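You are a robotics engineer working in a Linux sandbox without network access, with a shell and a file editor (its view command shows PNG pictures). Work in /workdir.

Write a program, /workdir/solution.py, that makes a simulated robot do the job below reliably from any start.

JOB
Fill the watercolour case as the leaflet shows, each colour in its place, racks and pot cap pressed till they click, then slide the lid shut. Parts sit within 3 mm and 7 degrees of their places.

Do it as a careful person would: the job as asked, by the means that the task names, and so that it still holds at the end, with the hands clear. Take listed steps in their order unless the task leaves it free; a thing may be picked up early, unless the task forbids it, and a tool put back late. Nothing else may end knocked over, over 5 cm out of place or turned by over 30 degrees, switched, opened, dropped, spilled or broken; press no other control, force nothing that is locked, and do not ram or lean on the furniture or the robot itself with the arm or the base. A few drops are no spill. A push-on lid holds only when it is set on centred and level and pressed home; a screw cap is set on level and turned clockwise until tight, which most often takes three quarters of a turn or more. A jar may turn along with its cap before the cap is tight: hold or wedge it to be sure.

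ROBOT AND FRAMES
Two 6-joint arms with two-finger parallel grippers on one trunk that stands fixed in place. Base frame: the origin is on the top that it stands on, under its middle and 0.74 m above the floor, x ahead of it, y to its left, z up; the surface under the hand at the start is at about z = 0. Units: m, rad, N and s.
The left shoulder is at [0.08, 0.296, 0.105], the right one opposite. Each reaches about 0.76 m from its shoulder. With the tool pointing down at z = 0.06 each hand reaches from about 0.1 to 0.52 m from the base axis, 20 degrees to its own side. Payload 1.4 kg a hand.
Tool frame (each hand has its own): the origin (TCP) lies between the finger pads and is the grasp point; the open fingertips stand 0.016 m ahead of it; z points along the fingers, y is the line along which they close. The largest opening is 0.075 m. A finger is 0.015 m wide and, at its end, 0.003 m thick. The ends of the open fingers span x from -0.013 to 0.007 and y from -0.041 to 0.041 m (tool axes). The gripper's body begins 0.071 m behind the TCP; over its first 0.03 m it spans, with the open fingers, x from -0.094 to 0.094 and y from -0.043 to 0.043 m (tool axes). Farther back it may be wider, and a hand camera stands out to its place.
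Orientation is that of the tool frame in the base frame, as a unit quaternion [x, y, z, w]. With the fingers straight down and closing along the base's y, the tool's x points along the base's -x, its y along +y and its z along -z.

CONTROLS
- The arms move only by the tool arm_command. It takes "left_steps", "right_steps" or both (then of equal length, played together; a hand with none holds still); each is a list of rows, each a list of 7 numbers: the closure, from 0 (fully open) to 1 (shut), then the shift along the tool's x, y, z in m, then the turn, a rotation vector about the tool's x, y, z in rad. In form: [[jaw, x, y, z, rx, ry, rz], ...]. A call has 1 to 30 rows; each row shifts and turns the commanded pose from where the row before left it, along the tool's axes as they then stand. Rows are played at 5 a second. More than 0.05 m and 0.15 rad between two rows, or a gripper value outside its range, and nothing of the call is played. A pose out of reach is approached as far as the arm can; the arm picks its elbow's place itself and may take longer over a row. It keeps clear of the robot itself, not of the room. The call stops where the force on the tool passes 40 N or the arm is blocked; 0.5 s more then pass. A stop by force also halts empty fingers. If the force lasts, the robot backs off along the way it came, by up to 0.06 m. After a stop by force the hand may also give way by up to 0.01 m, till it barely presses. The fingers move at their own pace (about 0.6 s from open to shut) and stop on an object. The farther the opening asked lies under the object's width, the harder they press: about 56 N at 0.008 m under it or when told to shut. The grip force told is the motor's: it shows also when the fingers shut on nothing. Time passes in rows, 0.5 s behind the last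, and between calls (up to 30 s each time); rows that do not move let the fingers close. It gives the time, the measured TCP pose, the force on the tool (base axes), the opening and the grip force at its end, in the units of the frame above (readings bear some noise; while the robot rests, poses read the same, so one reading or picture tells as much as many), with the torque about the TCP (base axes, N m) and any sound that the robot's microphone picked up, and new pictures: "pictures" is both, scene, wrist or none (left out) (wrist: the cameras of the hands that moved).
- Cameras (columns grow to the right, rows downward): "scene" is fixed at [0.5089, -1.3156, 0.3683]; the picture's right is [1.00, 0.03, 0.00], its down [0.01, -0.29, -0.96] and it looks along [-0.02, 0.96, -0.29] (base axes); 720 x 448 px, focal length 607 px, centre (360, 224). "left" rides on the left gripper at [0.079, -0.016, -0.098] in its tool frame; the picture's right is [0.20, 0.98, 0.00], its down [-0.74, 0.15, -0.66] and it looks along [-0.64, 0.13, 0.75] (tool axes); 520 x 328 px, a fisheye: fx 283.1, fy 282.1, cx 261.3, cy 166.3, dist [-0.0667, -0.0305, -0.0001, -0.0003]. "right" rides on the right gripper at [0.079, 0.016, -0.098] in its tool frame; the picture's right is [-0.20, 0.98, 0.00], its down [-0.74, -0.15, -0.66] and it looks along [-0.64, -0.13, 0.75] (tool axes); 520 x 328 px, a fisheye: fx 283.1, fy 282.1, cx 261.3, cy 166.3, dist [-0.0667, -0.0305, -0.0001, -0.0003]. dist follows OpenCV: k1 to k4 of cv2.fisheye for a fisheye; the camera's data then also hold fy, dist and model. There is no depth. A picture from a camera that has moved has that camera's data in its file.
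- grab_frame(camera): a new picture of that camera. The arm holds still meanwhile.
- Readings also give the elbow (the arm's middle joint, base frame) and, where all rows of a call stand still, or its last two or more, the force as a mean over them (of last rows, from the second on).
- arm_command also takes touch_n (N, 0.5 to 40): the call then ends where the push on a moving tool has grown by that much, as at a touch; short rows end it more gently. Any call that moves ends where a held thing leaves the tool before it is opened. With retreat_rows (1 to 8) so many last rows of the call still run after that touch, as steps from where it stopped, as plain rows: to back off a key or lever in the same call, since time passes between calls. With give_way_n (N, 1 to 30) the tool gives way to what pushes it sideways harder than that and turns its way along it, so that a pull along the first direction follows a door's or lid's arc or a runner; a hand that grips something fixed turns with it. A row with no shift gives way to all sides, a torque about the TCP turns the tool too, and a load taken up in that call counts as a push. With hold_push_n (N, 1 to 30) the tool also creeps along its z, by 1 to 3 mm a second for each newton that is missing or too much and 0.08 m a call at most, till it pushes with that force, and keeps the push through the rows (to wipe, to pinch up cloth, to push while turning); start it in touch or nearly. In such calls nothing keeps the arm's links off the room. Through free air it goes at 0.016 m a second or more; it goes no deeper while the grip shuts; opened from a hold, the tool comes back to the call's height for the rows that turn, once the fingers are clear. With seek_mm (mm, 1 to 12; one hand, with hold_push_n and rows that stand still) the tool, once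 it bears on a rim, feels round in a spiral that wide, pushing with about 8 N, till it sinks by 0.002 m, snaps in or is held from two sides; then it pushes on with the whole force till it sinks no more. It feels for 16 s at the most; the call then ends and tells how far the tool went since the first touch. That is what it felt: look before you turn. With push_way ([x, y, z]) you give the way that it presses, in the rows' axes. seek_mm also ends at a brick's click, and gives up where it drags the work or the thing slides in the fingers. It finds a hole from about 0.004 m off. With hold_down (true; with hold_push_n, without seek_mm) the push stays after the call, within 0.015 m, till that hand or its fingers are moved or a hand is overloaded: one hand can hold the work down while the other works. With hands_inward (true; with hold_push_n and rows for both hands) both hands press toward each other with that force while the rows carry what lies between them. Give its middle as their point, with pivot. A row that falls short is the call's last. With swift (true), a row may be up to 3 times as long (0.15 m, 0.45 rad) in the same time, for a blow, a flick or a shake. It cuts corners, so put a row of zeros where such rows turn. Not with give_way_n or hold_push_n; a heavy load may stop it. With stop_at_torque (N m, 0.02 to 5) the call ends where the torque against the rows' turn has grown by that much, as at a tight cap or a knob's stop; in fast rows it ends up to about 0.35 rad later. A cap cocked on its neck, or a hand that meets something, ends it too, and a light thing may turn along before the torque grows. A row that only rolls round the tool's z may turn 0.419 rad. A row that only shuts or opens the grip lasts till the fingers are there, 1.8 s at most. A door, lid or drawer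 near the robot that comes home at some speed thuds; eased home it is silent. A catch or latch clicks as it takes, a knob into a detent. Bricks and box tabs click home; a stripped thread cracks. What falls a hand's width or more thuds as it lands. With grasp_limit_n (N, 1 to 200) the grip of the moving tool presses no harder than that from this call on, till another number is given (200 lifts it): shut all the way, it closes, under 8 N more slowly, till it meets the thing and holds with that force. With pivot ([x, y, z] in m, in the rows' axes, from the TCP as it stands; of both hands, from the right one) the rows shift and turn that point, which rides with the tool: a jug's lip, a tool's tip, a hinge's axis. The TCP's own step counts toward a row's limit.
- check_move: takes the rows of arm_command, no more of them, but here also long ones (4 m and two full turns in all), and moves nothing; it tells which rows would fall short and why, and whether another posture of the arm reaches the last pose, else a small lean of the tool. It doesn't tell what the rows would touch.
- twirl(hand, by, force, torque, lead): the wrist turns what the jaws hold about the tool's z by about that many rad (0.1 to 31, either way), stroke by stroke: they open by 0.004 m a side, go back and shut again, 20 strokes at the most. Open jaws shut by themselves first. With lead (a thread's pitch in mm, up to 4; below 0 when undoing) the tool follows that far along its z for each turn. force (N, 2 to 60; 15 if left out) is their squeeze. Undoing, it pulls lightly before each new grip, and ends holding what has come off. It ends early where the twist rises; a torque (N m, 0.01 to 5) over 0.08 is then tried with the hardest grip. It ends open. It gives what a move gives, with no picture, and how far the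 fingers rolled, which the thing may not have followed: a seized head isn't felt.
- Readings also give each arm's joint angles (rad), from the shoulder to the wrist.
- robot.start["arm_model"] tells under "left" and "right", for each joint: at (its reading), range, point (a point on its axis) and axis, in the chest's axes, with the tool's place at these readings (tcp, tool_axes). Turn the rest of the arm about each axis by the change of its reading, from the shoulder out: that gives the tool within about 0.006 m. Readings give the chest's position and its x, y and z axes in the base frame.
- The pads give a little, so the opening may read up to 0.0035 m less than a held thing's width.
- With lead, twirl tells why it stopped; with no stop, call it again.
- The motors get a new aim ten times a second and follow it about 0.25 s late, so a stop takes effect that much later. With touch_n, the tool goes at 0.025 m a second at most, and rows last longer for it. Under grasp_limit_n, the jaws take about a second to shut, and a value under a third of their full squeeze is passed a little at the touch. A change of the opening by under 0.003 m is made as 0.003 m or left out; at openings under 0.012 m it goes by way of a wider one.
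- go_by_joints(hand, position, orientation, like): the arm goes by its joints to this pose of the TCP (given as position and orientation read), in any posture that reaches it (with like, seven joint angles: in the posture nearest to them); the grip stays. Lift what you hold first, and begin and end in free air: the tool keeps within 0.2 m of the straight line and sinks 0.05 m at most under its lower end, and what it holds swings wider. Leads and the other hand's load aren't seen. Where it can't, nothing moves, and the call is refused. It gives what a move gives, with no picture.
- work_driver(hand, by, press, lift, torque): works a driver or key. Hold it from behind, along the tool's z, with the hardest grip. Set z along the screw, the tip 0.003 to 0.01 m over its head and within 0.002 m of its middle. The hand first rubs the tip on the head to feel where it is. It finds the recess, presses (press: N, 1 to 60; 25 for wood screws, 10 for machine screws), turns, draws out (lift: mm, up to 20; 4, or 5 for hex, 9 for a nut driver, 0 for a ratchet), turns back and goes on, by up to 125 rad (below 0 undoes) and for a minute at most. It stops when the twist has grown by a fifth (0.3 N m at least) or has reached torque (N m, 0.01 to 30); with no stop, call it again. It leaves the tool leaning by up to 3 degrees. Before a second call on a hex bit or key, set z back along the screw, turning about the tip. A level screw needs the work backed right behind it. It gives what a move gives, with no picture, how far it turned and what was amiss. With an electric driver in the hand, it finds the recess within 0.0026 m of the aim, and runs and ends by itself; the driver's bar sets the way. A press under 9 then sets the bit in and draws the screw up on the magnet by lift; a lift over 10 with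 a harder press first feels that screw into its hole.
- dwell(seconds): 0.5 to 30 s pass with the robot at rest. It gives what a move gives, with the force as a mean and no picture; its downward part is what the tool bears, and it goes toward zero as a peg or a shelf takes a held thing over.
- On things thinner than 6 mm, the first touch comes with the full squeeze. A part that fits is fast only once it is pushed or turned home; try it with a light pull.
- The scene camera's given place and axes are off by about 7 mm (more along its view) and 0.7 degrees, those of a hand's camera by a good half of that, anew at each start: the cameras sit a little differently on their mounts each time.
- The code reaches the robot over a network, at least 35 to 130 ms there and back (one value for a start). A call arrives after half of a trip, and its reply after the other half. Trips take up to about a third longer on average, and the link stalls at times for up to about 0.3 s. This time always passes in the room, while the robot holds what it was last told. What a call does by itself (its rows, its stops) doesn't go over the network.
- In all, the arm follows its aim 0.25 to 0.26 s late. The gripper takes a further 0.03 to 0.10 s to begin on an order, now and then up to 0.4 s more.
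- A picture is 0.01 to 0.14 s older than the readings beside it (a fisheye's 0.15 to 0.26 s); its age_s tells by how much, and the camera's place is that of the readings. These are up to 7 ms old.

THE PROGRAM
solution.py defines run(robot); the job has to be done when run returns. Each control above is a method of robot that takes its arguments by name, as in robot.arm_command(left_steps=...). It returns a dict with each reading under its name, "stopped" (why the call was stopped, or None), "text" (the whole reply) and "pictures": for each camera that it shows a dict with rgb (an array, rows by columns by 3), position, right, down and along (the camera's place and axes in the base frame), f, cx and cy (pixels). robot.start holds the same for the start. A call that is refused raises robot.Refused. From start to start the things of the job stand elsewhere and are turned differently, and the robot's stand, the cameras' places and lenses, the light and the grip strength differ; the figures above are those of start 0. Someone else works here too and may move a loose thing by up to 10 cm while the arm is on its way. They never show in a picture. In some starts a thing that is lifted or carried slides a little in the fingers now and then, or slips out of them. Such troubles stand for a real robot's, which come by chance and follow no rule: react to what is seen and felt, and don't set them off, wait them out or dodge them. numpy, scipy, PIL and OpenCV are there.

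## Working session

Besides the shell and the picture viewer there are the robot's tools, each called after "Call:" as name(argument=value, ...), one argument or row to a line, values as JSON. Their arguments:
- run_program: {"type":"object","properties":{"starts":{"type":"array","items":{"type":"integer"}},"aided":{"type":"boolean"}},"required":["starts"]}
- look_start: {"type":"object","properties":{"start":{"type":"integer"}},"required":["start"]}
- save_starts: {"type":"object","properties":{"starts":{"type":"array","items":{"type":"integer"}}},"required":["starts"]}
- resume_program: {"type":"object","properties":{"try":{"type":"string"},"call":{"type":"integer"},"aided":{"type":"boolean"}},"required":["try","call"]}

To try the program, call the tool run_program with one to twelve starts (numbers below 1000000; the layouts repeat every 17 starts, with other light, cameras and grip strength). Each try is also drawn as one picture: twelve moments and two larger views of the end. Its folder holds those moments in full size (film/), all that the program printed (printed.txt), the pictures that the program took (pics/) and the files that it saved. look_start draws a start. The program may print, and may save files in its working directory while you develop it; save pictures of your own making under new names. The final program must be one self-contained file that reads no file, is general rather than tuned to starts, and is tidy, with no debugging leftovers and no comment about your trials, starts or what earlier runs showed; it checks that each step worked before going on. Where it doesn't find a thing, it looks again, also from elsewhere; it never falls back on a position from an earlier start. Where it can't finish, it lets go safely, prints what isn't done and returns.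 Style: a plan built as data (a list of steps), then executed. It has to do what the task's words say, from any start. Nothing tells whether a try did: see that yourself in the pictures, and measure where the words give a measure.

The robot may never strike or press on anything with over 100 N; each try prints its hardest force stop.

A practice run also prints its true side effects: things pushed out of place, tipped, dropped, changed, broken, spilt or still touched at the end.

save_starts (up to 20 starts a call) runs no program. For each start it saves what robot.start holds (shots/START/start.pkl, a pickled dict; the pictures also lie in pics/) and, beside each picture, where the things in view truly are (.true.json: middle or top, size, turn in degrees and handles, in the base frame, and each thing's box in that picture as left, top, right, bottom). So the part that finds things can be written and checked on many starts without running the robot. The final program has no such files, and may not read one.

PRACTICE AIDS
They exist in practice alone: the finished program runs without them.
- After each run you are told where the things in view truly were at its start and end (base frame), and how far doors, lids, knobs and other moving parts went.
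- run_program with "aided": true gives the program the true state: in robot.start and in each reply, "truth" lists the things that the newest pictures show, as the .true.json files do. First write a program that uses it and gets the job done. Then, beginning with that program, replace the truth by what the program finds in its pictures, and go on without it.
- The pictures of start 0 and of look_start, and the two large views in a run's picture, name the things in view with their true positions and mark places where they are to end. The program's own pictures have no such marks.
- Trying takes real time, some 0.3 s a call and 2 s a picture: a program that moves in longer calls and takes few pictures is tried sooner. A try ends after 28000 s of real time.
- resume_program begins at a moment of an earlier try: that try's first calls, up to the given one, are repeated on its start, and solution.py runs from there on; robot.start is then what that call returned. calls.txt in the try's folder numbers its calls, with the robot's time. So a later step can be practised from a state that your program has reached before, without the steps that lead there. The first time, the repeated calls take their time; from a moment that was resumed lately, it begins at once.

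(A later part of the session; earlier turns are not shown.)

View /workdir/pics/a.png

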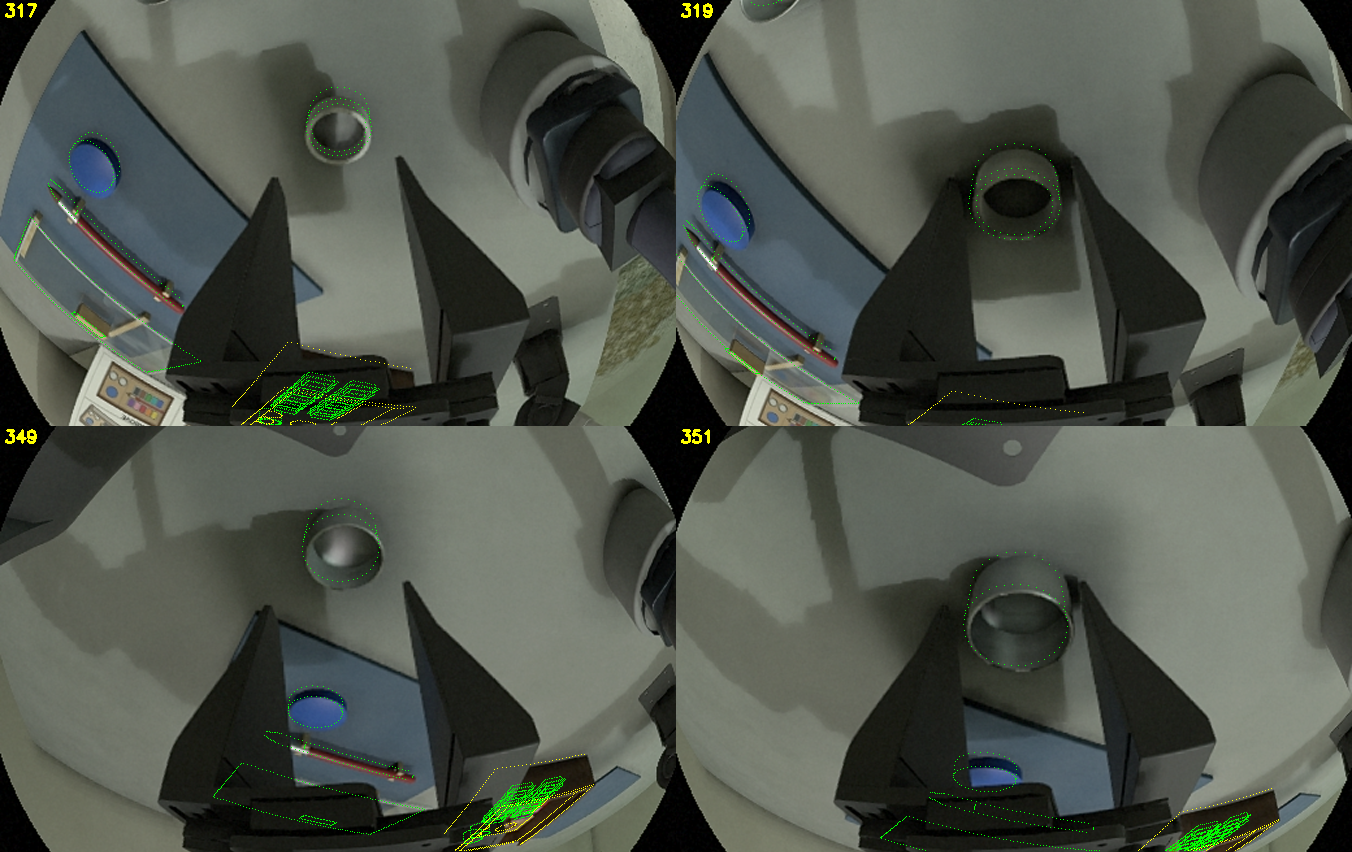

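```bash
cd /workdir && python - <<'E'
from dl import *
V,L=views_of('032')
for c,n,k,r in L:
    if c in (350,): print(r['text'][:1500]); print([k for k in r])
E
grep -n "350\|351\|352" runs/032_start9/calls.txt | cut -c1-400; grep -rn "check_move" old/*.py x*.py | head -5
```

```text
clock: 658.4
left_position: [0.2338, 0.294, 0.1791]
left_orientation: [0.034, 0.95, -0.006, 0.31]
left_contact_force: [-0.2, 1.0, 0.9]
left_moment: [0.02, 0.01, 0.03]
left_finger_gap: 0.0397
left_grip_force: 0.0
left_joint angles: [0.028, -0.763, 0.0, 2.152, 1.122, 1.555, -0.038]
left_elbow: [-0.1018, 0.3051, 0.296]
right_position: [0.1321, -0.1855, 0.0206]
right_orientation: [-0.356, 0.934, 0.002, -0.021]
right_contact_force: [-0.1, 0.4, 1.4]
right_moment: [-0.02, 0.01, -0.07]
right_finger_gap: 0.0515
right_grip_force: 0.0
right_joint angles: [0.916, -0.246, 0.0, 2.473, 0.949, 1.545, 0.187]
right_elbow: [0.033, -0.3352, 0.3611]
right hand out of reach, approached as far as the arm can: row 8 (row 8: the arm would meet the robot's body; short by 0.005 m and 0.0 rad)
right joints allow a turn about the tool's z of: [1.222, 0.0]
chest position: [0.0002, 0.0, 0.105]
chest axes: [[1.0, 0.0, 0.0], [0.0, 1.0, 0.0], [0.0, 0.0, 1.0]]
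['stopped', 'text', 'clock', 'left_position', 'left_orientation', 'left_contact_force', 'left_moment', 'left_finger_gap', 'left_grip_force', 'left_joint angles', 'left_elbow', 'right_position', 'right_orientation', 'right_contact_force', 'right_moment', 'right_finger_gap', 'right_grip_force', 'right_joint angles', 'right_elbow', 'right hand out of reach, approached as far as the arm can', "right joints allow a turn about the tool's z of", 'chest position', 'chest axes', 'truth']
350:350 658.4 s arm_command
351:351 658.5 s grab_frame
352:352 660.1 s arm_command
```

```bash
cd /workdir && python - <<'E'
s=open('dev.py').read()
s=s.replace("if not l.startswith(('left', 'right', 'chest', 'clock'))]","if not l.startswith(('left_', 'right_', 'chest', 'clock'))]")
open('dev.py','w').write(s)
E
cat > x12.py <<'E'
RESUME = None
def experiment(w):
    global QUIET
    QUIET = True
    arm = w.arms[1]; arm.sync()
    rng = np.random.default_rng(1); out = []
    T0 = forward(arm.root, arm.aim)
    def rows(Ts):
        P = np.array([T0] + Ts); s = inv(P[:-1]) @ P[1:]
        return np.c_[np.full(len(s), 0.4), s[:, :3, 3], rotvec(s)].tolist()
    k = 0
    while k < 260:
        yaw, roll, pitch, side, z = rng.uniform(-1.2, 0.1), rng.uniform(-2, 2) * rng.choice([0.3, 1]), rng.uniform(-0.5, 0.9), rng.uniform(-0.3, 0.3), rng.choice([0.018, 0.03, 0.06, 0.12])
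        R = rot_y(pitch) @ rot_x(side) @ rot_z(roll) @ DOWN
        A, B = (pose(arm.root * (1, 1, 0)) @ rot_z(yaw) @ shift(r, 0, z) @ R for r in (0.24, 0.03))
        qa = inverse(arm.root, A)
        if arm.slack(qa) < 0.05: continue
        k += 1
        r = SPY.robot.check_move(right_steps=rows([A, B]))
        out.append((A, B, r['text']))
        if k < 6: note(r['text'])
    pickle.dump((arm.root, out), open('chk.pkl', 'wb'))
E
./build.sh dev.py x12.py
```

```text
(no output)
```

Call:
run_program(
  starts=[9],
  aided=true,
)

```text
start 9: the program ran to its end; ended at 32 s after 261 calls; force stops 0; side effects: none; picture: runs/033_start9/film.png
truly, at the start (base frame, m): watercolour case middle [0.352, 0.247, 0.026], turned 31.0 degrees; paint pan middle [0.197, 0.564, 0.012], turned -104.0 degrees; paint pan middle [0.349, 0.553, 0.013], turned 13.0 degrees; paint pan middle [0.203, 0.408, 0.013], turned 91.0 degrees; paint pan middle [0.376, 0.617, 0.013], turned -70.0 degrees; paint pan middle [0.272, 0.468, 0.013], turned -49.0 degrees; paint pan middle [0.508, 0.417, 0.013], turned -50.0 degrees; paint pan middle [0.204, 0.655, 0.013], turned -19.0 degrees; paint pan middle [0.453, 0.657, 0.013], turned -177.0 degrees; paint pan middle [0.132, 0.432, 0.007], turned -85.0 degrees; paint pan middle [0.407, 0.492, 0.013], turned -74.0 degrees; mixing well middle [0.254, -0.013, 0.015], turned 78.0 degrees; mixing well middle [0.117, -0.051, 0.009], turned 151.0 degrees; rinsing pot middle [0.131, -0.177, 0.012], turned 52.0 degrees; travel brush middle [0.307, -0.071, 0.018], turned -90.0 degrees; sliding lid middle [0.433, -0.031, 0.025], turned 89.0 degrees
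truly, at the end (base frame, m): watercolour case middle [0.352, 0.247, 0.026], turned 31.0 degrees; paint pan middle [0.197, 0.564, 0.012], turned -104.0 degrees; paint pan middle [0.349, 0.553, 0.013], turned 13.0 degrees; paint pan middle [0.203, 0.408, 0.013], turned 91.0 degrees; paint pan middle [0.376, 0.617, 0.013], turned -70.0 degrees; paint pan middle [0.272, 0.468, 0.013], turned -49.0 degrees; paint pan middle [0.508, 0.417, 0.013], turned -50.0 degrees; paint pan middle [0.204, 0.655, 0.013], turned -19.0 degrees; paint pan middle [0.453, 0.657, 0.013], turned -177.0 degrees; paint pan middle [0.132, 0.432, 0.007], turned -85.0 degrees; paint pan middle [0.407, 0.492, 0.013], turned -74.0 degrees; mixing well middle [0.254, -0.013, 0.015], turned 78.0 degrees; mixing well middle [0.117, -0.051, 0.009], turned 151.0 degrees; rinsing pot middle [0.131, -0.177, 0.012], turned 52.0 degrees; travel brush middle [0.307, -0.071, 0.018], turned -90.0 degrees; sliding lid middle [0.433, -0.031, 0.025], turned 89.0 degrees
```

```bash
cd /workdir && cat runs/033_start9/notes.txt | cut -c1-500
```

```text
1 right hand would fall short: row 2 (row 2: the arm would meet the robot's body; short by 0.102 m and 0.0 rad; no clear posture reaches the last pose from here)
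1 right hand would fall short: row 2 (row 2: the arm would meet the robot's body; short by 0.096 m and 0.0 rad; no clear posture reaches the last pose from here)
1 right hand would fall short: row 2 (row 2: the arm would meet the robot's body; short by 0.164 m and 0.0 rad; no clear posture reaches the last pose from here)
1 right hand would fall short: row 2 (row 2: the arm would meet the robot's body; short by 0.092 m and 0.0 rad; no clear posture reaches the last pose from here)
1 right hand would fall short: row 2 (row 2: the arm would meet the robot's body; short by 0.124 m and 0.0 rad; no clear posture reaches the last pose from here)
```

```bash
cd /workdir && cat > t40.py <<'E'
from lib import *
import pickle,re
np.set_printoptions(precision=1,suppress=True,linewidth=200)
root,out=pickle.load(open('runs/033_start9/chk.pkl','rb'))
R=[]
for A,B,t in out:
    m=re.search(r'row 2: ([^;]*); short by ([\d.]+) m and ([\d.]+)',t)
    if not m or 'row 1' in t: print(t[:200]); continue
    T=pose(B[:3,3]+unit(A[:3,3]-B[:3,3])*float(m[2]),A[:3,:3])
    q=inverse(root,T); upper,fore,tool=arm_balls(root,q); hand=placed(tool,hand_balls(-1,0.045))
    D=norm(hand[:,None,:3]-upper[None,:,:3])-hand[:,None,3]-upper[None,:,3]; i,j=np.unravel_index(D.argmin(),D.shape)
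    R.append((m[1],D.min()/MM,i,j,norm(T[:2,3]-root[:2])/MM,T[2,3]/MM,q,T))
pickle.dump(R,open('chk2.pkl','wb'))
from collections import Counter
print(Counter(r[0] for r in R))
B=[r for r in R if 'body' in r[0]]
for key,_ in Counter((r[2],r[3]) for r in B).most_common():
    g=np.array([r[1] for r in B if (r[2],r[3])==key]); print(key,len(g),np.percentile(g,[0,25,50,75,100]))
print(len(hand))
E
python t40.py
```

```text
Counter({"the arm would meet the robot's body": 254, 'joint 4 at its end (1 is at the shoulder)': 6})
(np.int64(54), np.int64(3)) 63 [-6.8 -2.7  1.   5.7 46. ]
(np.int64(54), np.int64(2)) 58 [-2.1  1.4  3.4  4.7 36.8]
(np.int64(54), np.int64(4)) 25 [-15.1  -8.4  -6.6  -2.9  55.8]
(np.int64(54), np.int64(5)) 10 [-14.9 -11.   -9.7  -7.4  -1.5]
(np.int64(32), np.int64(2)) 10 [12.3 24.2 26.  26.7 67. ]
(np.int64(30), np.int64(2)) 9 [ 8.  24.2 32.8 57.6 62.5]
(np.int64(53), np.int64(2)) 8 [ 0.6  2.2  4.6  8.7 19.6]
(np.int64(36), np.int64(2)) 7 [ 0.6 14.5 20.  30.2 43.7]
(np.int64(14), np.int64(2)) 7 [25.3 26.2 26.6 27.5 45.7]
(np.int64(38), np.int64(2)) 6 [ 4.4 12.8 17.3 20.7 24. ]
(np.int64(12), np.int64(2)) 6 [20.7 21.3 23.4 24.6 52.7]
(np.int64(15), np.int64(2)) 5 [19.6 24.4 24.9 28.  29.9]
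(np.int64(13), np.int64(2)) 5 [18.8 20.  22.2 25.3 59.2]
(np.int64(20), np.int64(2)) 5 [ 2.   4.7  7.7  9.6 22.6]
(np.int64(31), np.int64(2)) 4 [19.4 19.9 22.1 30.3 48.8]
(np.int64(18), np.int64(0)) 4 [ 2.9  8.8 28.2 48.2 56.1]
(np.int64(26), np.int64(2)) 3 [ 6.7 13.4 20.1 21.3 22.6]
(np.int64(0), np.int64(0)) 2 [14.5 15.5 16.4 17.4 18.4]
(np.int64(42), np.int64(2)) 2 [24.9 26.4 27.9 29.4 30.9]
(np.int64(10), np.int64(2)) 2 [22.8 22.9 23.  23.1 23.2]
(np.int64(0), np.int64(2)) 2 [ 7.3  9.5 11.6 13.8 15.9]
(np.int64(18), np.int64(2)) 2 [10.  11.4 12.9 14.4 15.8]
(np.int64(49), np.int64(2)) 2 [ 2.8 11.4 20.  28.6 37.2]
(np.int64(2), np.int64(2)) 1 [22.1 22.1 22.1 22.1 22.1]
(np.int64(4), np.int64(2)) 1 [8.5 8.5 8.5 8.5 8.5]
(np.int64(34), np.int64(2)) 1 [28.4 28.4 28.4 28.4 28.4]
(np.int64(47), np.int64(2)) 1 [23.3 23.3 23.3 23.3 23.3]
(np.int64(28), np.int64(2)) 1 [7.1 7.1 7.1 7.1 7.1]
(np.int64(19), np.int64(0)) 1 [42.4 42.4 42.4 42.4 42.4]
(np.int64(22), np.int64(2)) 1 [7.9 7.9 7.9 7.9 7.9]
55
```

```bash
cd /workdir && cat > t41.py <<'E'
from lib import *
import pickle
np.set_printoptions(precision=2,suppress=True,linewidth=200)
R=[r for r in pickle.load(open('chk2.pkl','rb')) if 'body' in r[0]]
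root=np.array([.06,-.3,.105])
for r in sorted(R,key=lambda r:-r[1])[:75:2]: 
    q=r[6];u,f,t=arm_balls(root,q);h=placed(t,hand_balls(-1,.045));c=links(root,q)[4][:3,3]
    print('%.0f'%r[1],r[2],r[3],'r%.0f z%.0f'%(r[4],r[5]),q,'fore-upper %.0f'%(ball_gap(f[-4:],u)/MM),'hand-fore %.0f'%(ball_gap(h[-1:],f)/MM),'axis %.0f'%((norm(h[:,:2]-root[:2])-h[:,3]).min()/MM))
E
python t41.py
```

```text
67 32 2 r155 z18 [-1.54 -0.03  2.4   1.01  0.19 -0.8 ] fore-upper 104 hand-fore 107 axis 122
59 13 2 r132 z18 [-0.92  0.08  2.31  1.27  0.16  1.55] fore-upper 112 hand-fore 95 axis 102
58 30 2 r137 z30 [-1.34  0.04  2.31  1.18  0.07 -0.88] fore-upper 111 hand-fore 106 axis 108
56 54 4 r134 z30 [-1.25  0.27  2.17  1.26  0.04 -0.43] fore-upper 123 hand-fore 114 axis 110
49 31 2 r123 z30 [-1.17  0.09  2.3   1.33 -0.04 -1.46] fore-upper 112 hand-fore 89 axis 93
46 14 2 r134 z18 [-0.54 -0.17  2.49  1.1  -0.1   1.36] fore-upper 92 hand-fore 100 axis 97
44 36 2 r161 z30 [-1.31 -0.54  2.6   0.83  0.04 -0.75] fore-upper 78 hand-fore 108 axis 104
42 30 2 r127 z60 [-1.   -0.35  2.38  1.17 -0.09 -0.63] fore-upper 106 hand-fore 111 axis 91
37 49 2 r181 z18 [-1.01 -0.79  2.8   0.68 -0.1  -1.38] fore-upper 46 hand-fore 92 axis 74
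36 36 2 r123 z18 [-0.92 -0.25  2.5   1.05 -0.12 -0.95] fore-upper 91 hand-fore 104 axis 92
32 54 3 r122 z18 [-1.11  0.1   2.33  1.12  0.02 -0.35] fore-upper 110 hand-fore 115 axis 91
30 15 2 r121 z18 [-0.39 -0.29  2.52  1.16  0.13  1.67] fore-upper 89 hand-fore 91 axis 85
28 34 2 r123 z18 [-0.5  -0.32  2.55  1.13 -0.03 -1.6 ] fore-upper 85 hand-fore 85 axis 83
28 15 2 r145 z60 [ 0.21 -0.68  2.53  1.16  0.11  1.67] fore-upper 88 hand-fore 91 axis 80
27 14 2 r126 z30 [ 0.05 -0.4   2.55  1.11 -0.04  1.27] fore-upper 85 hand-fore 103 axis 85
27 54 3 r95 z60 [-0.46 -0.14  2.34  1.31 -0.15 -0.48] fore-upper 109 hand-fore 114 axis 72
26 14 2 r128 z120 [ 0.11 -0.66  2.43  1.37 -0.55  0.53] fore-upper 101 hand-fore 83 axis 54
26 32 2 r110 z18 [-0.34 -0.22  2.49  1.14 -0.22 -1.25] fore-upper 92 hand-fore 96 axis 81
26 32 2 r107 z18 [-0.44 -0.2   2.48  1.2  -0.27 -1.54] fore-upper 93 hand-fore 87 axis 78
25 54 3 r122 z30 [-0.96 -0.12  2.39  1.1  -0.08 -0.41] fore-upper 105 hand-fore 115 axis 76
25 13 2 r133 z60 [-0.51 -0.56  2.48  1.22  0.01  1.5 ] fore-upper 94 hand-fore 96 axis 85
25 42 2 r141 z18 [-0.55 -0.57  2.67  0.99  0.04 -1.55] fore-upper 69 hand-fore 86 axis 84
25 36 2 r158 z60 [ 0.06 -0.92  2.65  0.96 -0.24 -1.31] fore-upper 72 hand-fore 94 axis 56
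24 30 2 r110 z60 [-0.57 -0.26  2.35  1.42 -0.27 -1.65] fore-upper 108 hand-fore 83 axis 81
24 31 2 r104 z18 [-0.7  -0.14  2.48  1.24 -0.08 -1.6 ] fore-upper 94 hand-fore 85 axis 75
24 12 2 r123 z60 [-0.56 -0.47  2.42  1.24  0.18  1.22] fore-upper 101 hand-fore 104 axis 83
23 47 2 r176 z60 [-0.6  -0.93  2.69  0.97  0.25  1.99] fore-upper 66 hand-fore 81 axis 53
23 54 3 r128 z60 [-1.13 -0.56  2.47  1.09 -0.13 -0.48] fore-upper 96 hand-fore 114 axis 61
23 10 2 r116 z120 [-0.26 -0.85  2.34  1.36  0.16  1.17] fore-upper 109 hand-fore 105 axis 46
23 26 2 r105 z120 [-0.86 -0.5   2.28  1.45  0.29 -0.38] fore-upper 114 hand-fore 90 axis 58
22 2 2 r106 z120 [-0.48 -0.57  2.27  1.46 -0.1   0.83] fore-upper 115 hand-fore 103 axis 61
21 38 2 r101 z18 [-0.97 -0.26  2.53  1.08  0.1   0.79] fore-upper 88 hand-fore 113 axis 67
21 12 2 r112 z60 [-0.84 -0.35  2.38  1.35  0.22  1.47] fore-upper 105 hand-fore 97 axis 80
20 26 2 r104 z120 [-0.97 -0.63  2.31  1.42  0.28 -0.37] fore-upper 112 hand-fore 93 axis 48
20 13 2 r96 z30 [ 0.17 -0.08  2.43  1.31  0.1   1.49] fore-upper 101 hand-fore 97 axis 66
20 15 2 r134 z120 [ 0.21 -1.08  2.46  1.29  0.12  1.7 ] fore-upper 97 hand-fore 90 axis 13
19 31 2 r122 z60 [ 0.01 -0.49  2.43  1.35 -0.26 -1.86] fore-upper 100 hand-fore 74 axis 78
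19 13 2 r116 z120 [ 0.56 -0.93  2.4   1.37 -0.15  1.1 ] fore-upper 104 hand-fore 107 axis 32
```

```bash
cd /workdir && cat > t41.py <<'E'
from lib import *
import pickle
R=[r for r in pickle.load(open('chk2.pkl','rb')) if 'body' in r[0]]
root=np.array([.06,-.3,.105])
ims=[]
for lo,hi in ((0,.04),(.04,.09),(.09,.14),(.14,.22)):
    im=np.full((600,500,3),255,np.uint8)
    P=lambda p:(int(150+(p[0]-root[0])*1500),int(250-(p[1]-root[1])*1500))
    for r in sorted(R,key=lambda r:r[1]):
        h=placed(r[7],hand_balls(-1,.045))
        for b in h[(h[:,2]>lo)&(h[:,2]<hi)]: cv2.circle(im,P(b),int(b[3]*1500),(0,0,255) if r[1]>32 else (0,160,0) if r[1]>15 else (200,200,200),1)
    cv2.circle(im,P(root),3,(0,0,0),-1);cv2.circle(im,P(root),75,(0,0,0),1);cv2.putText(im,'%s-%s'%(lo,hi),(5,20),0,.6,(0,0,0));ims.append(im)
cv2.imwrite('pics/a.png',np.hstack(ims))
E
python t41.py
```

```text
(no output)
```

View /workdir/pics/a.png

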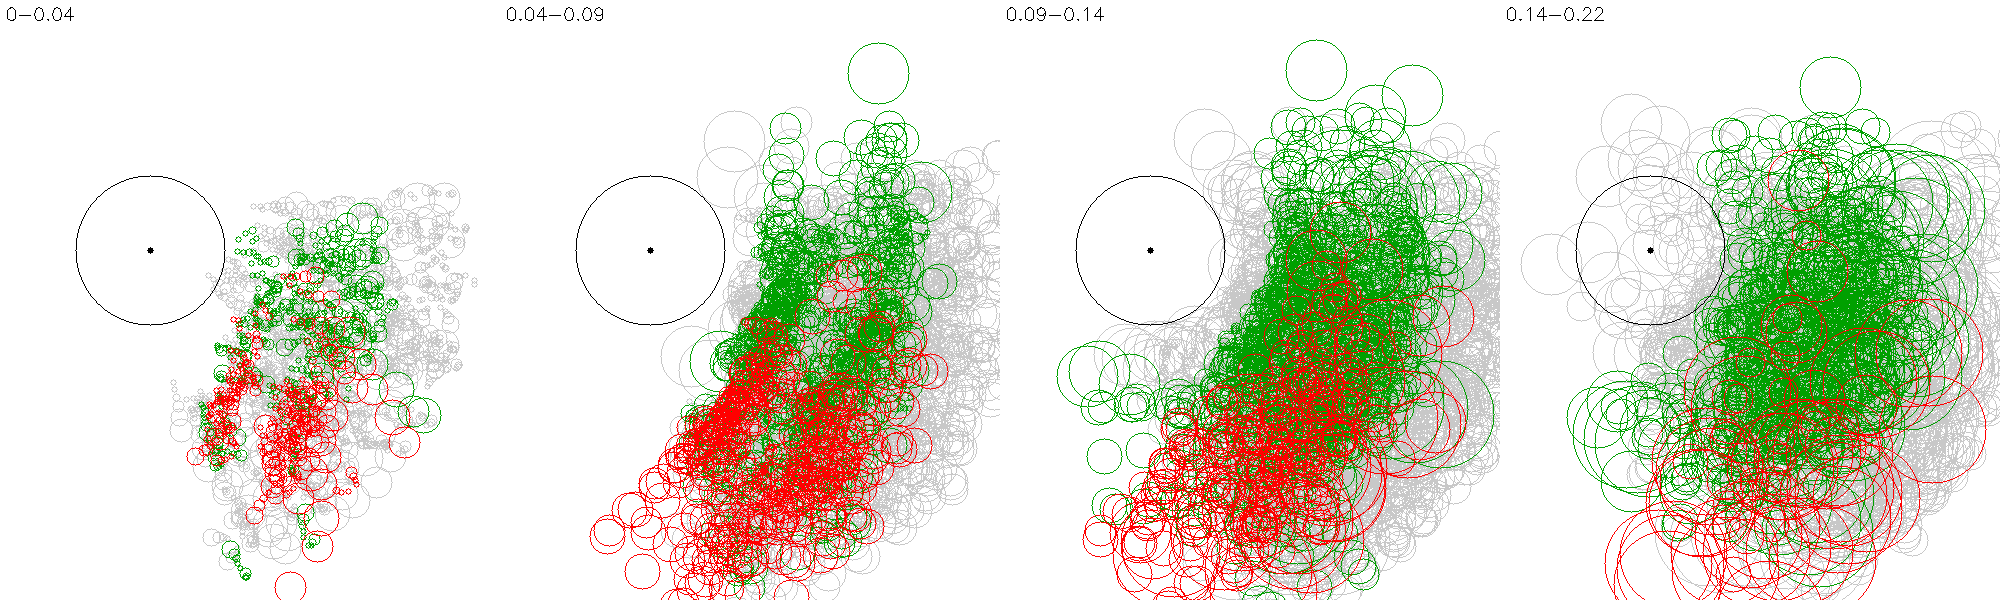

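```bash
cd /workdir && cat > t42.py <<'E'
from lib import *
import pickle
from scipy.optimize import least_squares
np.set_printoptions(precision=1,suppress=True,linewidth=200)
R=[r for r in pickle.load(open('chk2.pkl','rb')) if 'body' in r[0]]
root=np.array([.06,-.3,.105])
q=np.array([r[6] for r in R]);F=links(root,q)
def parts(p):
    hx,hy,hz,m,rp,zp,rs,ls,ru,cr,cx,cz,ro=p*MM
    hb=hand_balls(-1,.045); hb[-1,3]=cr; hb[-1,0]=cx; hb[-1,2]=cz; hb[-4:-1,3]=ro
    h=placed(F[-1],hb)
    plate=(box_distance(h[...,:3]-root*(1,1,0),(-hx,-hy,-1),(hx,hy,hz))-h[...,3]).min(1)-m
    pil=ball_gap(h,placed(F[0],np.array([[0,0,z,rp] for z in (-.09,-.075,zp)])))
    sh=ball_gap(h,placed(F[1],np.array([[0,y,0,rs] for y in (-ls,0,ls)])))
    up=ball_gap(h,placed(F[1],np.array([[0,0,z,ru] for z in np.linspace(0.04,UPPER_ARM,8)])))
    return np.array([plate,pil,sh,up])/MM
p0=np.array([36,100,10,15,50,-60,55,20,40,15,87,-107,5.])
s=least_squares(lambda p:np.r_[parts(p).min(0),0.05*(p-p0)],p0,loss='soft_l1',f_scale=3,diff_step=1e-2)
print(s.x);g=parts(s.x)
for k in range(4): 
    x=g.min(0)[g.argmin(0)==k]; print(k,len(x),np.percentile(x,[0,5,25,50,75,95,100]) if len(x) else '')
E
python t42.py
```

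```text
[  40.5   97.1   18.     8.8   51.1  -60.    60.4   -0.    50.3    5.6   85.5 -106.8  -20.7]
0 41 [-19.7 -13.3  -4.8  -0.2   6.3  22.   27.5]
1 0 
2 168 [-19.8 -13.6  -3.6   0.1   3.3   8.   21.6]
3 45 [-8.5 -6.7 -3.  -0.   2.8  6.9  8.6]
```

```bash
cd /workdir && cat t19.py; python - <<'E'
from dbg import *
import pickle
for s in range(17):
    try: room=pickle.load(open('room%d.pkl'%s,'rb'))
    except Exception as e: print(s,e); break
    room=room[0] if isinstance(room,tuple) else room
    out=[]
    for p in room.parts:
        for a in room.arms:
            d=(p.middle-a.root)[:2]/MM
            if norm(d)<165: out.append('%s %s(%d,%d)y%d'%(p.kind.name,a.name[0],*d,wrap(yaw_of(p.T)-np.arctan2(d[1],d[0]),np.pi)/DEG))
    print(s,*out)
E
```

```text
from dbg2 import *
KN={k.name:k for k in KINDS}
def getroom(s):
    bench,leaf,boards,case,parts,errs=pickle.load(open(f'room{s}.pkl','rb'));st=pickle.load(open(f'shots/{s}/start.pkl','rb'))
    arms=[Arm(Stub(st),n) for n in('left','right')];room=Room(arms,bench);room.leaflet,room.leaflet_doubt=leaf,(.005,.005)
    room.boards=[Landmark(b,None,None) for b in boards];room.case=Landmark(case,None,None);room.parts=[Part(KN[k],T,colour=c) for k,T,c in parts]
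    for a,e in zip(arms,errs): a.errors=e;a.motor=PARKED+(a.motor[0],0,0,0,0,0)
    return room,[a for a in arms if a.errors.any()]
ROW=list(PAINTS)
def seats(room):
    out=[];ps=lambda n:[p for p in room.parts if p.kind.name==n]
    out+=[(p,shift(*(MM*np.array((*r,11))))) for p,r in zip(ps('rack'),RACK_SEATS)]
    un=[c for c in ROW if not any(p.colour==c for p in room.parts)]
    for p in ps('pan'): p.colour=p.colour or un.pop()
    out+=[([p for p in ps('pan') if p.colour==c][0],shift(*(MM*np.array((-41.7+24*(i%5-2),26 if i<5 else -26,13))))) for i,c in enumerate(ROW)]
    out+=[(p,shift(*(MM*np.array((*r,15.4))))) for p,r in zip(ps('well'),WELL_SEATS)]
    out+=[(ps('pot')[0],shift(.083,.0278,.0154)),(ps('cap')[0],shift(.083,.0278,.032)),(ps('brush')[0],shift(-.038,0,.027)),(ps('lid')[0],shift(.004,0,.042))]
    return out
if __name__=='__main__':
  for s in map(int,sys.argv[1:]):
    room,arms=getroom(s);txt='';t0=time.time()
    for p,seat in seats(room):
        T=room.case.T@seat;chain='';r=min(norm(p.middle[:2]-a.root[:2]) for a in arms)
        for k in range(4):
            m=first_move(room,arms,p,T,[q for q in room.parts if q.seat is not None and q.kind.name in('rack','pot')])
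            if m is None: chain+='X';break
            tl=[np.arccos(-(P@m.grasp.T)[2,2])/DEG for P in(m.start,m.end)]
            chain+=m.arm.name[0]+'%d>%d'%tuple(np.round(tl))+('' if m.last else '(%.1f)'%m.cost);p.T=m.end
            if m.last: break
        p.T,p.seat=T,seat
        if chain[1:]!='0>0' and (len(chain)>7 or 'X' in chain): txt+=' %s@%.2f:%s'%(p.colour or p.kind.name,r,chain)
    print(s,'%.0fs'%(time.time()-t0),txt)Traceback (most recent call last):
  File "<stdin>", line 8, in <module>
AttributeError: 'numpy.ndarray' object has no attribute 'parts'
```

```bash
cd /workdir && python - <<'E'
from t19 import *
for s in range(17):
    room,arms=getroom(s)
    out=[]
    for p in room.parts:
        for a in room.arms:
            d=(p.middle-a.root)[:2]/MM
            if norm(d)<165: out.append('%s %s(%d,%d)y%d'%(p.kind.name,a.name[0],*d,wrap(yaw_of(p.T)-np.arctan2(d[1],d[0]),np.pi)/DEG))
    print(s,*out)
E
cat t24.py | head -30
```

```text
0 pan r(40,127)y-50 pan r(103,77)y19 pan r(97,5)y-30
1 pan r(35,119)y-34 pan r(40,-64)y23
2 well r(126,57)y-24 pot r(98,-52)y27 pan l(142,65)y23 pan l(120,-29)y-88 pan l(97,-116)y13
3 pan r(132,29)y78 pan r(95,58)y-69 pan r(95,-23)y-44
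4 pan r(116,39)y-13
5 pan r(87,81)y-85 pan r(38,128)y65 pan r(87,-30)y26
6 pan r(91,-45)y37
7 well r(-19,-120)y-80
8
9 pot r(74,125)y-59 pan l(46,138)y25
10 pan r(74,75)y72 pan r(-87,130)y-83 pan r(57,138)y-77 pan r(61,-48)y-33
11
12 pan r(86,117)y-81 pan r(75,36)y-79
13 cap r(55,133)y-68 pan l(66,119)y19
14
15 pan r(61,121)y-80 pan r(66,47)y41
16 pan r(-81,76)y80 pan r(108,101)y24 pan r(10,145)y-41 pan r(123,0)y16
from t19 import *
ims=[]
for s in range(17):
    room,arms=getroom(s);im=np.full((400,400,3),255,np.uint8)
    px=lambda p:np.int32(np.c_[200-p[...,1]*250,330-p[...,0]*250]) 
    def box(T,lo,hi,col): cv2.polylines(im,[px(apply(T,MM*np.array([[lo[0],lo[1],0],[hi[0],lo[1],0],[hi[0],hi[1],0],[lo[0],hi[1],0]])))],True,col,1)
    for T,lo,hi in room.furniture(): box(T,lo,hi,(120,60,0))
    box(room.case.T,(128,-68),(375,68),(0,160,0));box(room.leaflet,(0,-211),(146,211),(0,0,0))
    for p in room.parts:
        for lo,hi in p.kind.boxes: box(p.T,lo,hi,(0,0,200))
    for a in room.arms:
        c=tuple(px(a.root[None])[0]);cv2.circle(im,c,10,(0,0,0),1)
        if a in arms: cv2.circle(im,c,125,(200,200,200),1);cv2.circle(im,c,171,(200,200,200),1)
    cv2.circle(im,(200,330),13,(0,0,0),-1);cv2.putText(im,str(s),(5,60),0,.7,(0,0,0),2);ims.append(im[40:380])
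sheet(ims,5)
```

```bash
cd /workdir && cat > x12.py <<'E'
RESUME = None
def experiment(w):
    global QUIET
    QUIET = True
    arm = w.arms[1]; arm.sync()
    rng = np.random.default_rng(2); out = []
    T0 = forward(arm.root, arm.aim)
    def rows(Ts, gap):
        P = np.array([T0] + Ts); s = inv(P[:-1]) @ P[1:]
        return np.c_[np.full(len(s), 1 - gap / 0.075), s[:, :3, 3], rotvec(s)].tolist()
    for gap in (0.075, 0.044, 0.0):
      arm.grip(gap)
      k = 0
      while k < 300:
        yaw, roll, pitch, side, r = -abs(rng.normal(0, 1.0)), rng.uniform(-2, 2), rng.uniform(-0.2, 1.0), rng.uniform(-0.4, 0.4), rng.uniform(0.04, 0.15)
        if yaw < -2.2: continue
        R = rot_y(pitch) @ rot_x(side) @ rot_z(roll) @ DOWN
        B = pose(arm.root * (1, 1, 0)) @ rot_z(yaw) @ shift(r, 0, -0.01) @ R
        A = hover(B, 0.1)
        A1 = pose(arm.root * (1, 1, 0)) @ rot_z(yaw) @ shift(0.25, 0, 0.1) @ R
        A0 = pose(arm.root * (1, 1, 0)) @ rot_z((yaw + arm.aim[0]) / 2) @ shift(0.3, 0, 0.1) @ DOWN
        q = inverse(arm.root, np.array([A1, A, B]))
        if arm.slack(q).min() < 0.05: continue
        upper, fore, tool = arm_balls(arm.root, q[1])
        if ball_gap(placed(tool, hand_balls(-1, gap)), upper) < 0: continue
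        k += 1
        r = SPY.robot.check_move(right_steps=rows([A0, A1, A, B], gap))
        out.append((A, B, gap, r['text']))
    pickle.dump((arm.root, out), open('chk.pkl', 'wb'))
E
./build.sh dev.py x12.py
```

```text
(no output)
```

Call:
run_program(
  starts=[9],
  aided=true,
)

```text
start 9: the program ran to its end; ended at 114 s after 904 calls; force stops 0; side effects: none; picture: runs/034_start9/film.png
truly, at the start (base frame, m): watercolour case middle [0.352, 0.247, 0.026], turned 31.0 degrees; paint pan middle [0.197, 0.564, 0.012], turned -104.0 degrees; paint pan middle [0.349, 0.553, 0.013], turned 13.0 degrees; paint pan middle [0.203, 0.408, 0.013], turned 91.0 degrees; paint pan middle [0.376, 0.617, 0.013], turned -70.0 degrees; paint pan middle [0.272, 0.468, 0.013], turned -49.0 degrees; paint pan middle [0.508, 0.417, 0.013], turned -50.0 degrees; paint pan middle [0.204, 0.655, 0.013], turned -19.0 degrees; paint pan middle [0.453, 0.657, 0.013], turned -177.0 degrees; paint pan middle [0.132, 0.432, 0.007], turned -85.0 degrees; paint pan middle [0.407, 0.492, 0.013], turned -74.0 degrees; mixing well middle [0.254, -0.013, 0.015], turned 78.0 degrees; mixing well middle [0.117, -0.051, 0.009], turned 151.0 degrees; rinsing pot middle [0.131, -0.177, 0.012], turned 52.0 degrees; travel brush middle [0.307, -0.071, 0.018], turned -90.0 degrees; sliding lid middle [0.433, -0.031, 0.025], turned 89.0 degrees
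truly, at the end (base frame, m): watercolour case middle [0.352, 0.247, 0.026], turned 31.0 degrees; paint pan middle [0.197, 0.564, 0.012], turned -104.0 degrees; paint pan middle [0.349, 0.553, 0.013], turned 13.0 degrees; paint pan middle [0.203, 0.408, 0.013], turned 91.0 degrees; paint pan middle [0.376, 0.617, 0.013], turned -70.0 degrees; paint pan middle [0.272, 0.468, 0.013], turned -49.0 degrees; paint pan middle [0.508, 0.417, 0.013], turned -50.0 degrees; paint pan middle [0.204, 0.655, 0.013], turned -19.0 degrees; paint pan middle [0.453, 0.657, 0.013], turned -177.0 degrees; paint pan middle [0.132, 0.432, 0.007], turned -85.0 degrees; paint pan middle [0.407, 0.492, 0.013], turned -74.0 degrees; mixing well middle [0.254, -0.013, 0.015], turned 78.0 degrees; mixing well middle [0.117, -0.051, 0.009], turned 151.0 degrees; rinsing pot middle [0.131, -0.177, 0.012], turned 52.0 degrees; travel brush middle [0.307, -0.071, 0.018], turned -90.0 degrees; sliding lid middle [0.433, -0.031, 0.025], turned 89.0 degrees
```

```bash
cd /workdir && cat > t40.py <<'E'
from lib import *
import pickle,re
from collections import Counter
root,out=pickle.load(open('runs/034_start9/chk.pkl','rb'))
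print(Counter(re.sub(r'[\d.]+ (m|rad)','',t)[:150] for *_,t in out).most_common(8))
R=[]
for A,B,gap,t in out:
    m=re.search(r'short: row 4 \(row 4: ([^;]*body); short by ([\d.]+) m',t)
    if m: R.append((pose(B[:3,3]+unit(A[:3,3]-B[:3,3])*float(m[2]),A[:3,:3]),gap,1))
    elif 'short' not in t: R.append((B,gap,0))
pickle.dump(R,open('chk3.pkl','wb'))
ims=[]
for g in (0.075,0.044,0.0):
    im=np.full((600,600,3),255,np.uint8);P=lambda p:(int(300+(p[0]-root[0])*2200),int(120-(p[1]-root[1])*2200))
    for T,gap,hit in R:
        if gap!=g: continue
        tips=apply(T,np.array([[x,s*(gap/2+.001),.016] for x in(-.006,.007) for s in (1,-1)]));z=tips[:,2].min()
        col=(200,200,200) if not hit else (0,0,255) if z>.035 else (0,160,0) if z>.02 else (255,0,0) if z>0 else (0,200,200)
        cv2.line(im,P(tips[[0,2]].mean(0)),P(tips[[1,3]].mean(0)),col,1 if g else 4)
    cv2.rectangle(im,P(root+(-.036,-.1,0)),P(root+(.036,.1,0)),(0,0,0));ims.append(im)
cv2.imwrite('pics/a.png',np.hstack(ims))
E
python t40.py
```

```text
[('every row is in reach', 377), ("right hand would fall short: row 4 (row 4: the arm would meet the robot's body; short by  and ; no clear posture reaches the last pose from here; it d", 341), ("right hand would fall short: row 4 (row 4: the arm would meet the robot's body; short by  and ; no clear posture reaches the last pose from here)", 75), ("right hand would fall short: row 4 (row 4: the arm would meet the robot's body; short by  and ; another posture of the arm reaches the last pose)", 44), ("right hand would fall short: row 3, 4 (row 3: the arm would meet the robot's body; short by  and ; no clear posture reaches the last pose from here; i", 36), ("right hand would fall short: row 3, 4 (row 3: the arm would meet the robot's body; short by  and ;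 no clear posture reaches the last pose from here)", 23), ("right hand would fall short: row 3, 4 (row 3: the arm would meet the robot's body; short by  and ; another posture of the arm reaches the last pose)", 4)]
```

View /workdir/pics/a.png

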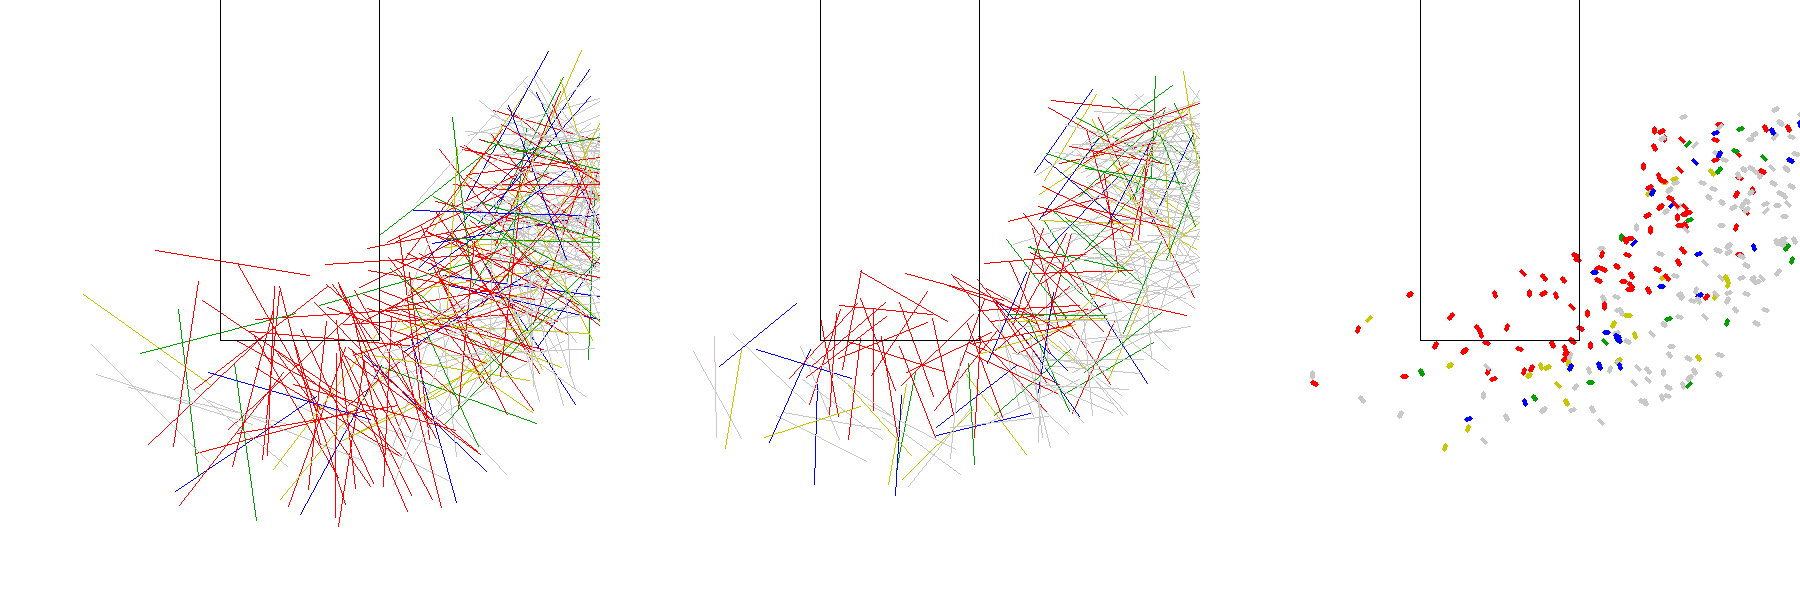

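```bash
cd /workdir && cat > t42.py <<'E'
from lib import *
import pickle
from scipy.optimize import least_squares
np.set_printoptions(precision=1,suppress=True,linewidth=200)
R=[(r[7],0.075,1) for r in pickle.load(open('chk2.pkl','rb')) if 'body' in r[0]]+pickle.load(open('chk3.pkl','rb'))
root=np.array([.06,-.3,.105])
q=inverse(root,np.array([r[0] for r in R]));F=links(root,q);hit=np.array([r[2] for r in R])>0;G=np.array([r[1] for r in R])
def parts(p,mode):
    hx,hy,hz,sx,sy,rs,xs,zs,ru,cr,cx,cz,ro,fr,br,mr=p*MM
    hb=np.array([hand_balls(-1,g) for g in (G if mode==0 else np.where(np.arange(len(G))<254,.045,G) if mode==1 else G*0+.075)]); hb[:,-1,3]=cr; hb[:,-1,0]=cx; hb[:,-1,2]=cz; hb[:,-4:-1,3]=ro
    hb[:,:36,3]+=fr;hb[:,36:48,3]+=br;hb[:,48:51,3]+=mr
    h=np.concatenate([hb[...,:3]@np.swapaxes(F[-1][:,:3,:3],1,2)+F[-1][:,None,:3,3],hb[...,3:]],-1)
    d=h[...,:3]-root*(1,1,0)
    plate=(box_distance(d,(-hx,-hy,-1),(hx,hy,hz))-h[...,3]).min(1)-.02
    pil=(box_distance(d,(-sx,-sy,-1),(sx,sy,.06))-h[...,3]).min(1)-.02
    sh=ball_gap(h,placed(F[0],np.array([[.02+xs,0,zs,rs]])))-.02
    up=ball_gap(h,placed(F[1],np.array([[0,0,z,ru] for z in np.linspace(0.04,UPPER_ARM,8)])))-.02
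    return np.array([plate,pil,sh,up])/MM
p0=np.array([36,100,20,30,30,40,0.1,0.1,30,10,87,-107,0.1,0.1,0.1,0.1])
def res(p,mode):
    g=parts(p,mode).min(0); return np.r_[np.where(hit,g,np.minimum(g,0)),0.1*(p-p0)]
for mode in (0,1,2):
    x=p0.copy()
    s=least_squares(lambda x:res(x-100,mode),p0+100,loss='soft_l1',f_scale=3,diff_step=3e-3);x=s.x-100
    print(mode,s.cost,x);g=parts(x,mode)
    for k in range(4):
        v=g.min(0)[(g.argmin(0)==k)&hit]; print(' ',k,len(v),np.percentile(v,[0,5,25,50,75,95,100]) if len(v) else '')
    print('  free',np.percentile(g.min(0)[~hit],[0,2,5,10]))
E
python t42.py
```

```text
0 2602.2556679718436 [  50.   113.5   69.3   29.9   30.    58.8    1.3   -1.1   53.9  -13.9   83.6 -110.6  -26.3  -30.7  -34.1  -28.9]
  0 241 [-12.4  -5.6  -1.5   0.1   2.    5.7   8.5]
  1 0 
  2 324 [-7.7 -4.  -1.6 -0.   1.8  4.3  8.3]
  3 149 [-8.9 -6.  -2.8  0.1  3.   5.4  7.6]
  free [-8.5 -3.4 -1.3  0.6]
1 4468.057277264947 [  57.   119.2   74.1   30.    30.    67.6   -0.9   -4.6   60.5  -20.6   84.  -109.9  -32.   -35.6  -39.1  -41.5]
  0 228 [-17.5  -6.7  -1.4   0.1   2.6   8.1  14.9]
  1 0 
  2 332 [-8.1 -4.9 -2.  -0.1  2.4 13.9 18.2]
  3 154 [-9.4 -6.4 -2.9  0.1  3.3  6.1  8.3]
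  free [-8.6 -4.9 -2.1 -0.4]
2 7152.0887262706265 [  60.7  126.8   89.3   83.7   59.3   33.6   51.9   11.9   73.6  -23.3   74.7 -120.4  -32.1  -50.7  -45.5  -59.3]
  0 190 [-24.4 -15.9  -2.1   1.4   5.7  12.1  15.6]
  1 17 [-8.9 -7.6 -0.2  3.5  6.5 12.6 12.8]
  2 207 [-11.6  -7.2  -2.7  -0.3   3.9  10.4  17.2]
  3 300 [-20.2  -8.7  -3.4   0.1   3.3   8.8  22.3]
  free [-22.2 -12.4  -6.8  -2.1]
```

```bash
cd /workdir && cat > t42.py <<'E'
from lib import *
import pickle
from scipy.optimize import least_squares
np.set_printoptions(precision=1,suppress=True,linewidth=200)
R=[(r[7],0.075,1) for r in pickle.load(open('chk2.pkl','rb')) if 'body' in r[0]]+pickle.load(open('chk3.pkl','rb'))
root=np.array([.06,-.3,.105])
q=inverse(root,np.array([r[0] for r in R]));F=links(root,q);hit=np.array([r[2] for r in R])>0;G=np.array([r[1] for r in R])
def parts(p):
    hx,hy,hz,m,rs,xs,zs,ru,cr,br=p*MM
    hb=np.array([hand_balls(-1,g) for g in G]); hb[:,-1,3]+=cr;hb[:,36:54,3]+=br
    h=np.concatenate([hb[...,:3]@np.swapaxes(F[-1][:,:3,:3],1,2)+F[-1][:,None,:3,3],hb[...,3:]],-1)
    d=h[...,:3]-root*(1,1,0)
    plate=(box_distance(d,(-hx,-hy,-1),(hx,hy,hz))-h[...,3]).min(1)-m
    sh=ball_gap(h,placed(F[0],np.array([[.02+xs,0,zs,rs]])))
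    up=ball_gap(h,placed(F[1],np.array([[0,0,z,ru] for z in np.linspace(0.04,UPPER_ARM,8)])))
    return np.array([plate,sh,up])/MM
p0=np.array([36,100,55,3,48,0,0,43,0,0])
def res(p):
    g=parts(p).min(0); return np.r_[np.where(hit,g,np.minimum(g,0)),0.1*(p-p0)]
s=least_squares(lambda x:res(x-100),p0+100,loss='soft_l1',f_scale=3,diff_step=3e-3);x=s.x-100
print(s.cost,x);g=parts(x)
for k in range(3):
    v=g.min(0)[(g.argmin(0)==k)&hit]; print(' ',k,len(v),np.percentile(v,[0,5,25,50,75,95,100]) if len(v) else '')
print('  free',np.percentile(g.min(0)[~hit],[0,2,5,10]))
# which hand balls bind on the plate
hb=np.array([hand_balls(-1,g) for g in G]);h=hb[...,:3]@np.swapaxes(F[-1][:,:3,:3],1,2)+F[-1][:,None,:3,3]
D=box_distance(h-root*(1,1,0),(-x[0]*MM,-x[1]*MM,-1),x[:3]*MM)-hb[...,3]-x[3]*MM
sel=hit&(g.argmin(0)==0)
for i in range(18):
    v=D.min(1)[sel&(D.argmin(1)%18==i)&(D.argmin(1)<36)]/MM
    if len(v): print(i,len(v),np.percentile(v,[5,50,95]))
E
python t42.py
```

```text
2637.2728852897485 [ 57.2 121.1  76.7 -18.1  51.3  -1.6  -3.9  42.9  -7.   -4.6]
  0 235 [-12.1  -5.8  -1.6   0.1   2.2   5.6   8.4]
  1 337 [-6.8 -4.1 -1.6 -0.1  1.9  4.9  7.2]
  2 142 [-10.1  -7.2  -2.7   0.2   2.9   6.1   9.2]
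  free [-8.  -3.6 -0.9  0.7]
0 87 [-7.  -0.   4.9]
1 44 [-2.1  0.2  3.4]
2 5 [-4.1  3.7  7.1]
3 6 [-2.5 -0.7  2.3]
4 3 [4.1 5.6 8.1]
5 3 [-4.3  0.1  4.9]
6 6 [-3.2  2.2  7. ]
7 5 [-0.7  3.1  5.5]
8 7 [-6.6 -3.7 -0.9]
9 7 [-4.3 -1.4  5.9]
10 9 [-5.4 -2.3  4. ]
11 4 [-3.  -1.1  7. ]
12 19 [-6.4 -0.5  4.7]
13 4 [-6.6  1.1  5.8]
14 7 [-4.7  2.4  3.9]
15 6 [-2.6  1.1  4. ]
16 3 [-3.6  3.4  3.8]
17 1 [-0.7 -0.7 -0.7]
```

```bash
cd /workdir && python - <<'E'
s=open('x12.py').read()
a=s.index("    for gap in (0.075"); b=s.index("    pickle.dump")
s=s[:a]+'''    for gap in (0.044,):
      arm.grip(gap)
      k = 0
      while k < 350:
        roll, pitch, side, r, a = rng.uniform(-2, 2), rng.uniform(-0.9, 0.4), rng.uniform(-0.6, 0.6), rng.uniform(0.04, 0.13), rng.uniform(-2.6, 0.6)
        p = np.array([r * np.cos(a), r * np.sin(a), rng.choice([-0.01, 0.04])]); yaw = np.arctan2(p[1] - arm.root[1], p[0] - arm.root[0])
        B = pose(p) @ rot_z(yaw) @ rot_y(pitch) @ rot_x(side) @ rot_z(roll) @ DOWN
        A = pose(0.09 * np.array([np.cos(a), np.sin(a), 0.3])) @ B
        A0 = pose(arm.root * (1, 1, 0)) @ rot_z(0.3) @ shift(0.3, 0, 0.1) @ DOWN
        q = inverse(arm.root, np.array([A, B]))
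        if arm.slack(q).min() < 0.05 or norm(A[:2, 3] - arm.root[:2]) < 0.17: continue
        if ball_gap(placed(B, hand_balls(-1, gap)), MAST_BALLS) > 0.015: continue
        k += 1
        r = SPY.robot.check_move(right_steps=rows([A0, A0, A, B], gap))
        out.append((A, B, gap, r['text']))
'''+s[b:]
open('x12.py','w').write(s)
E
./build.sh dev.py x12.py
```

```text
(no output)
```

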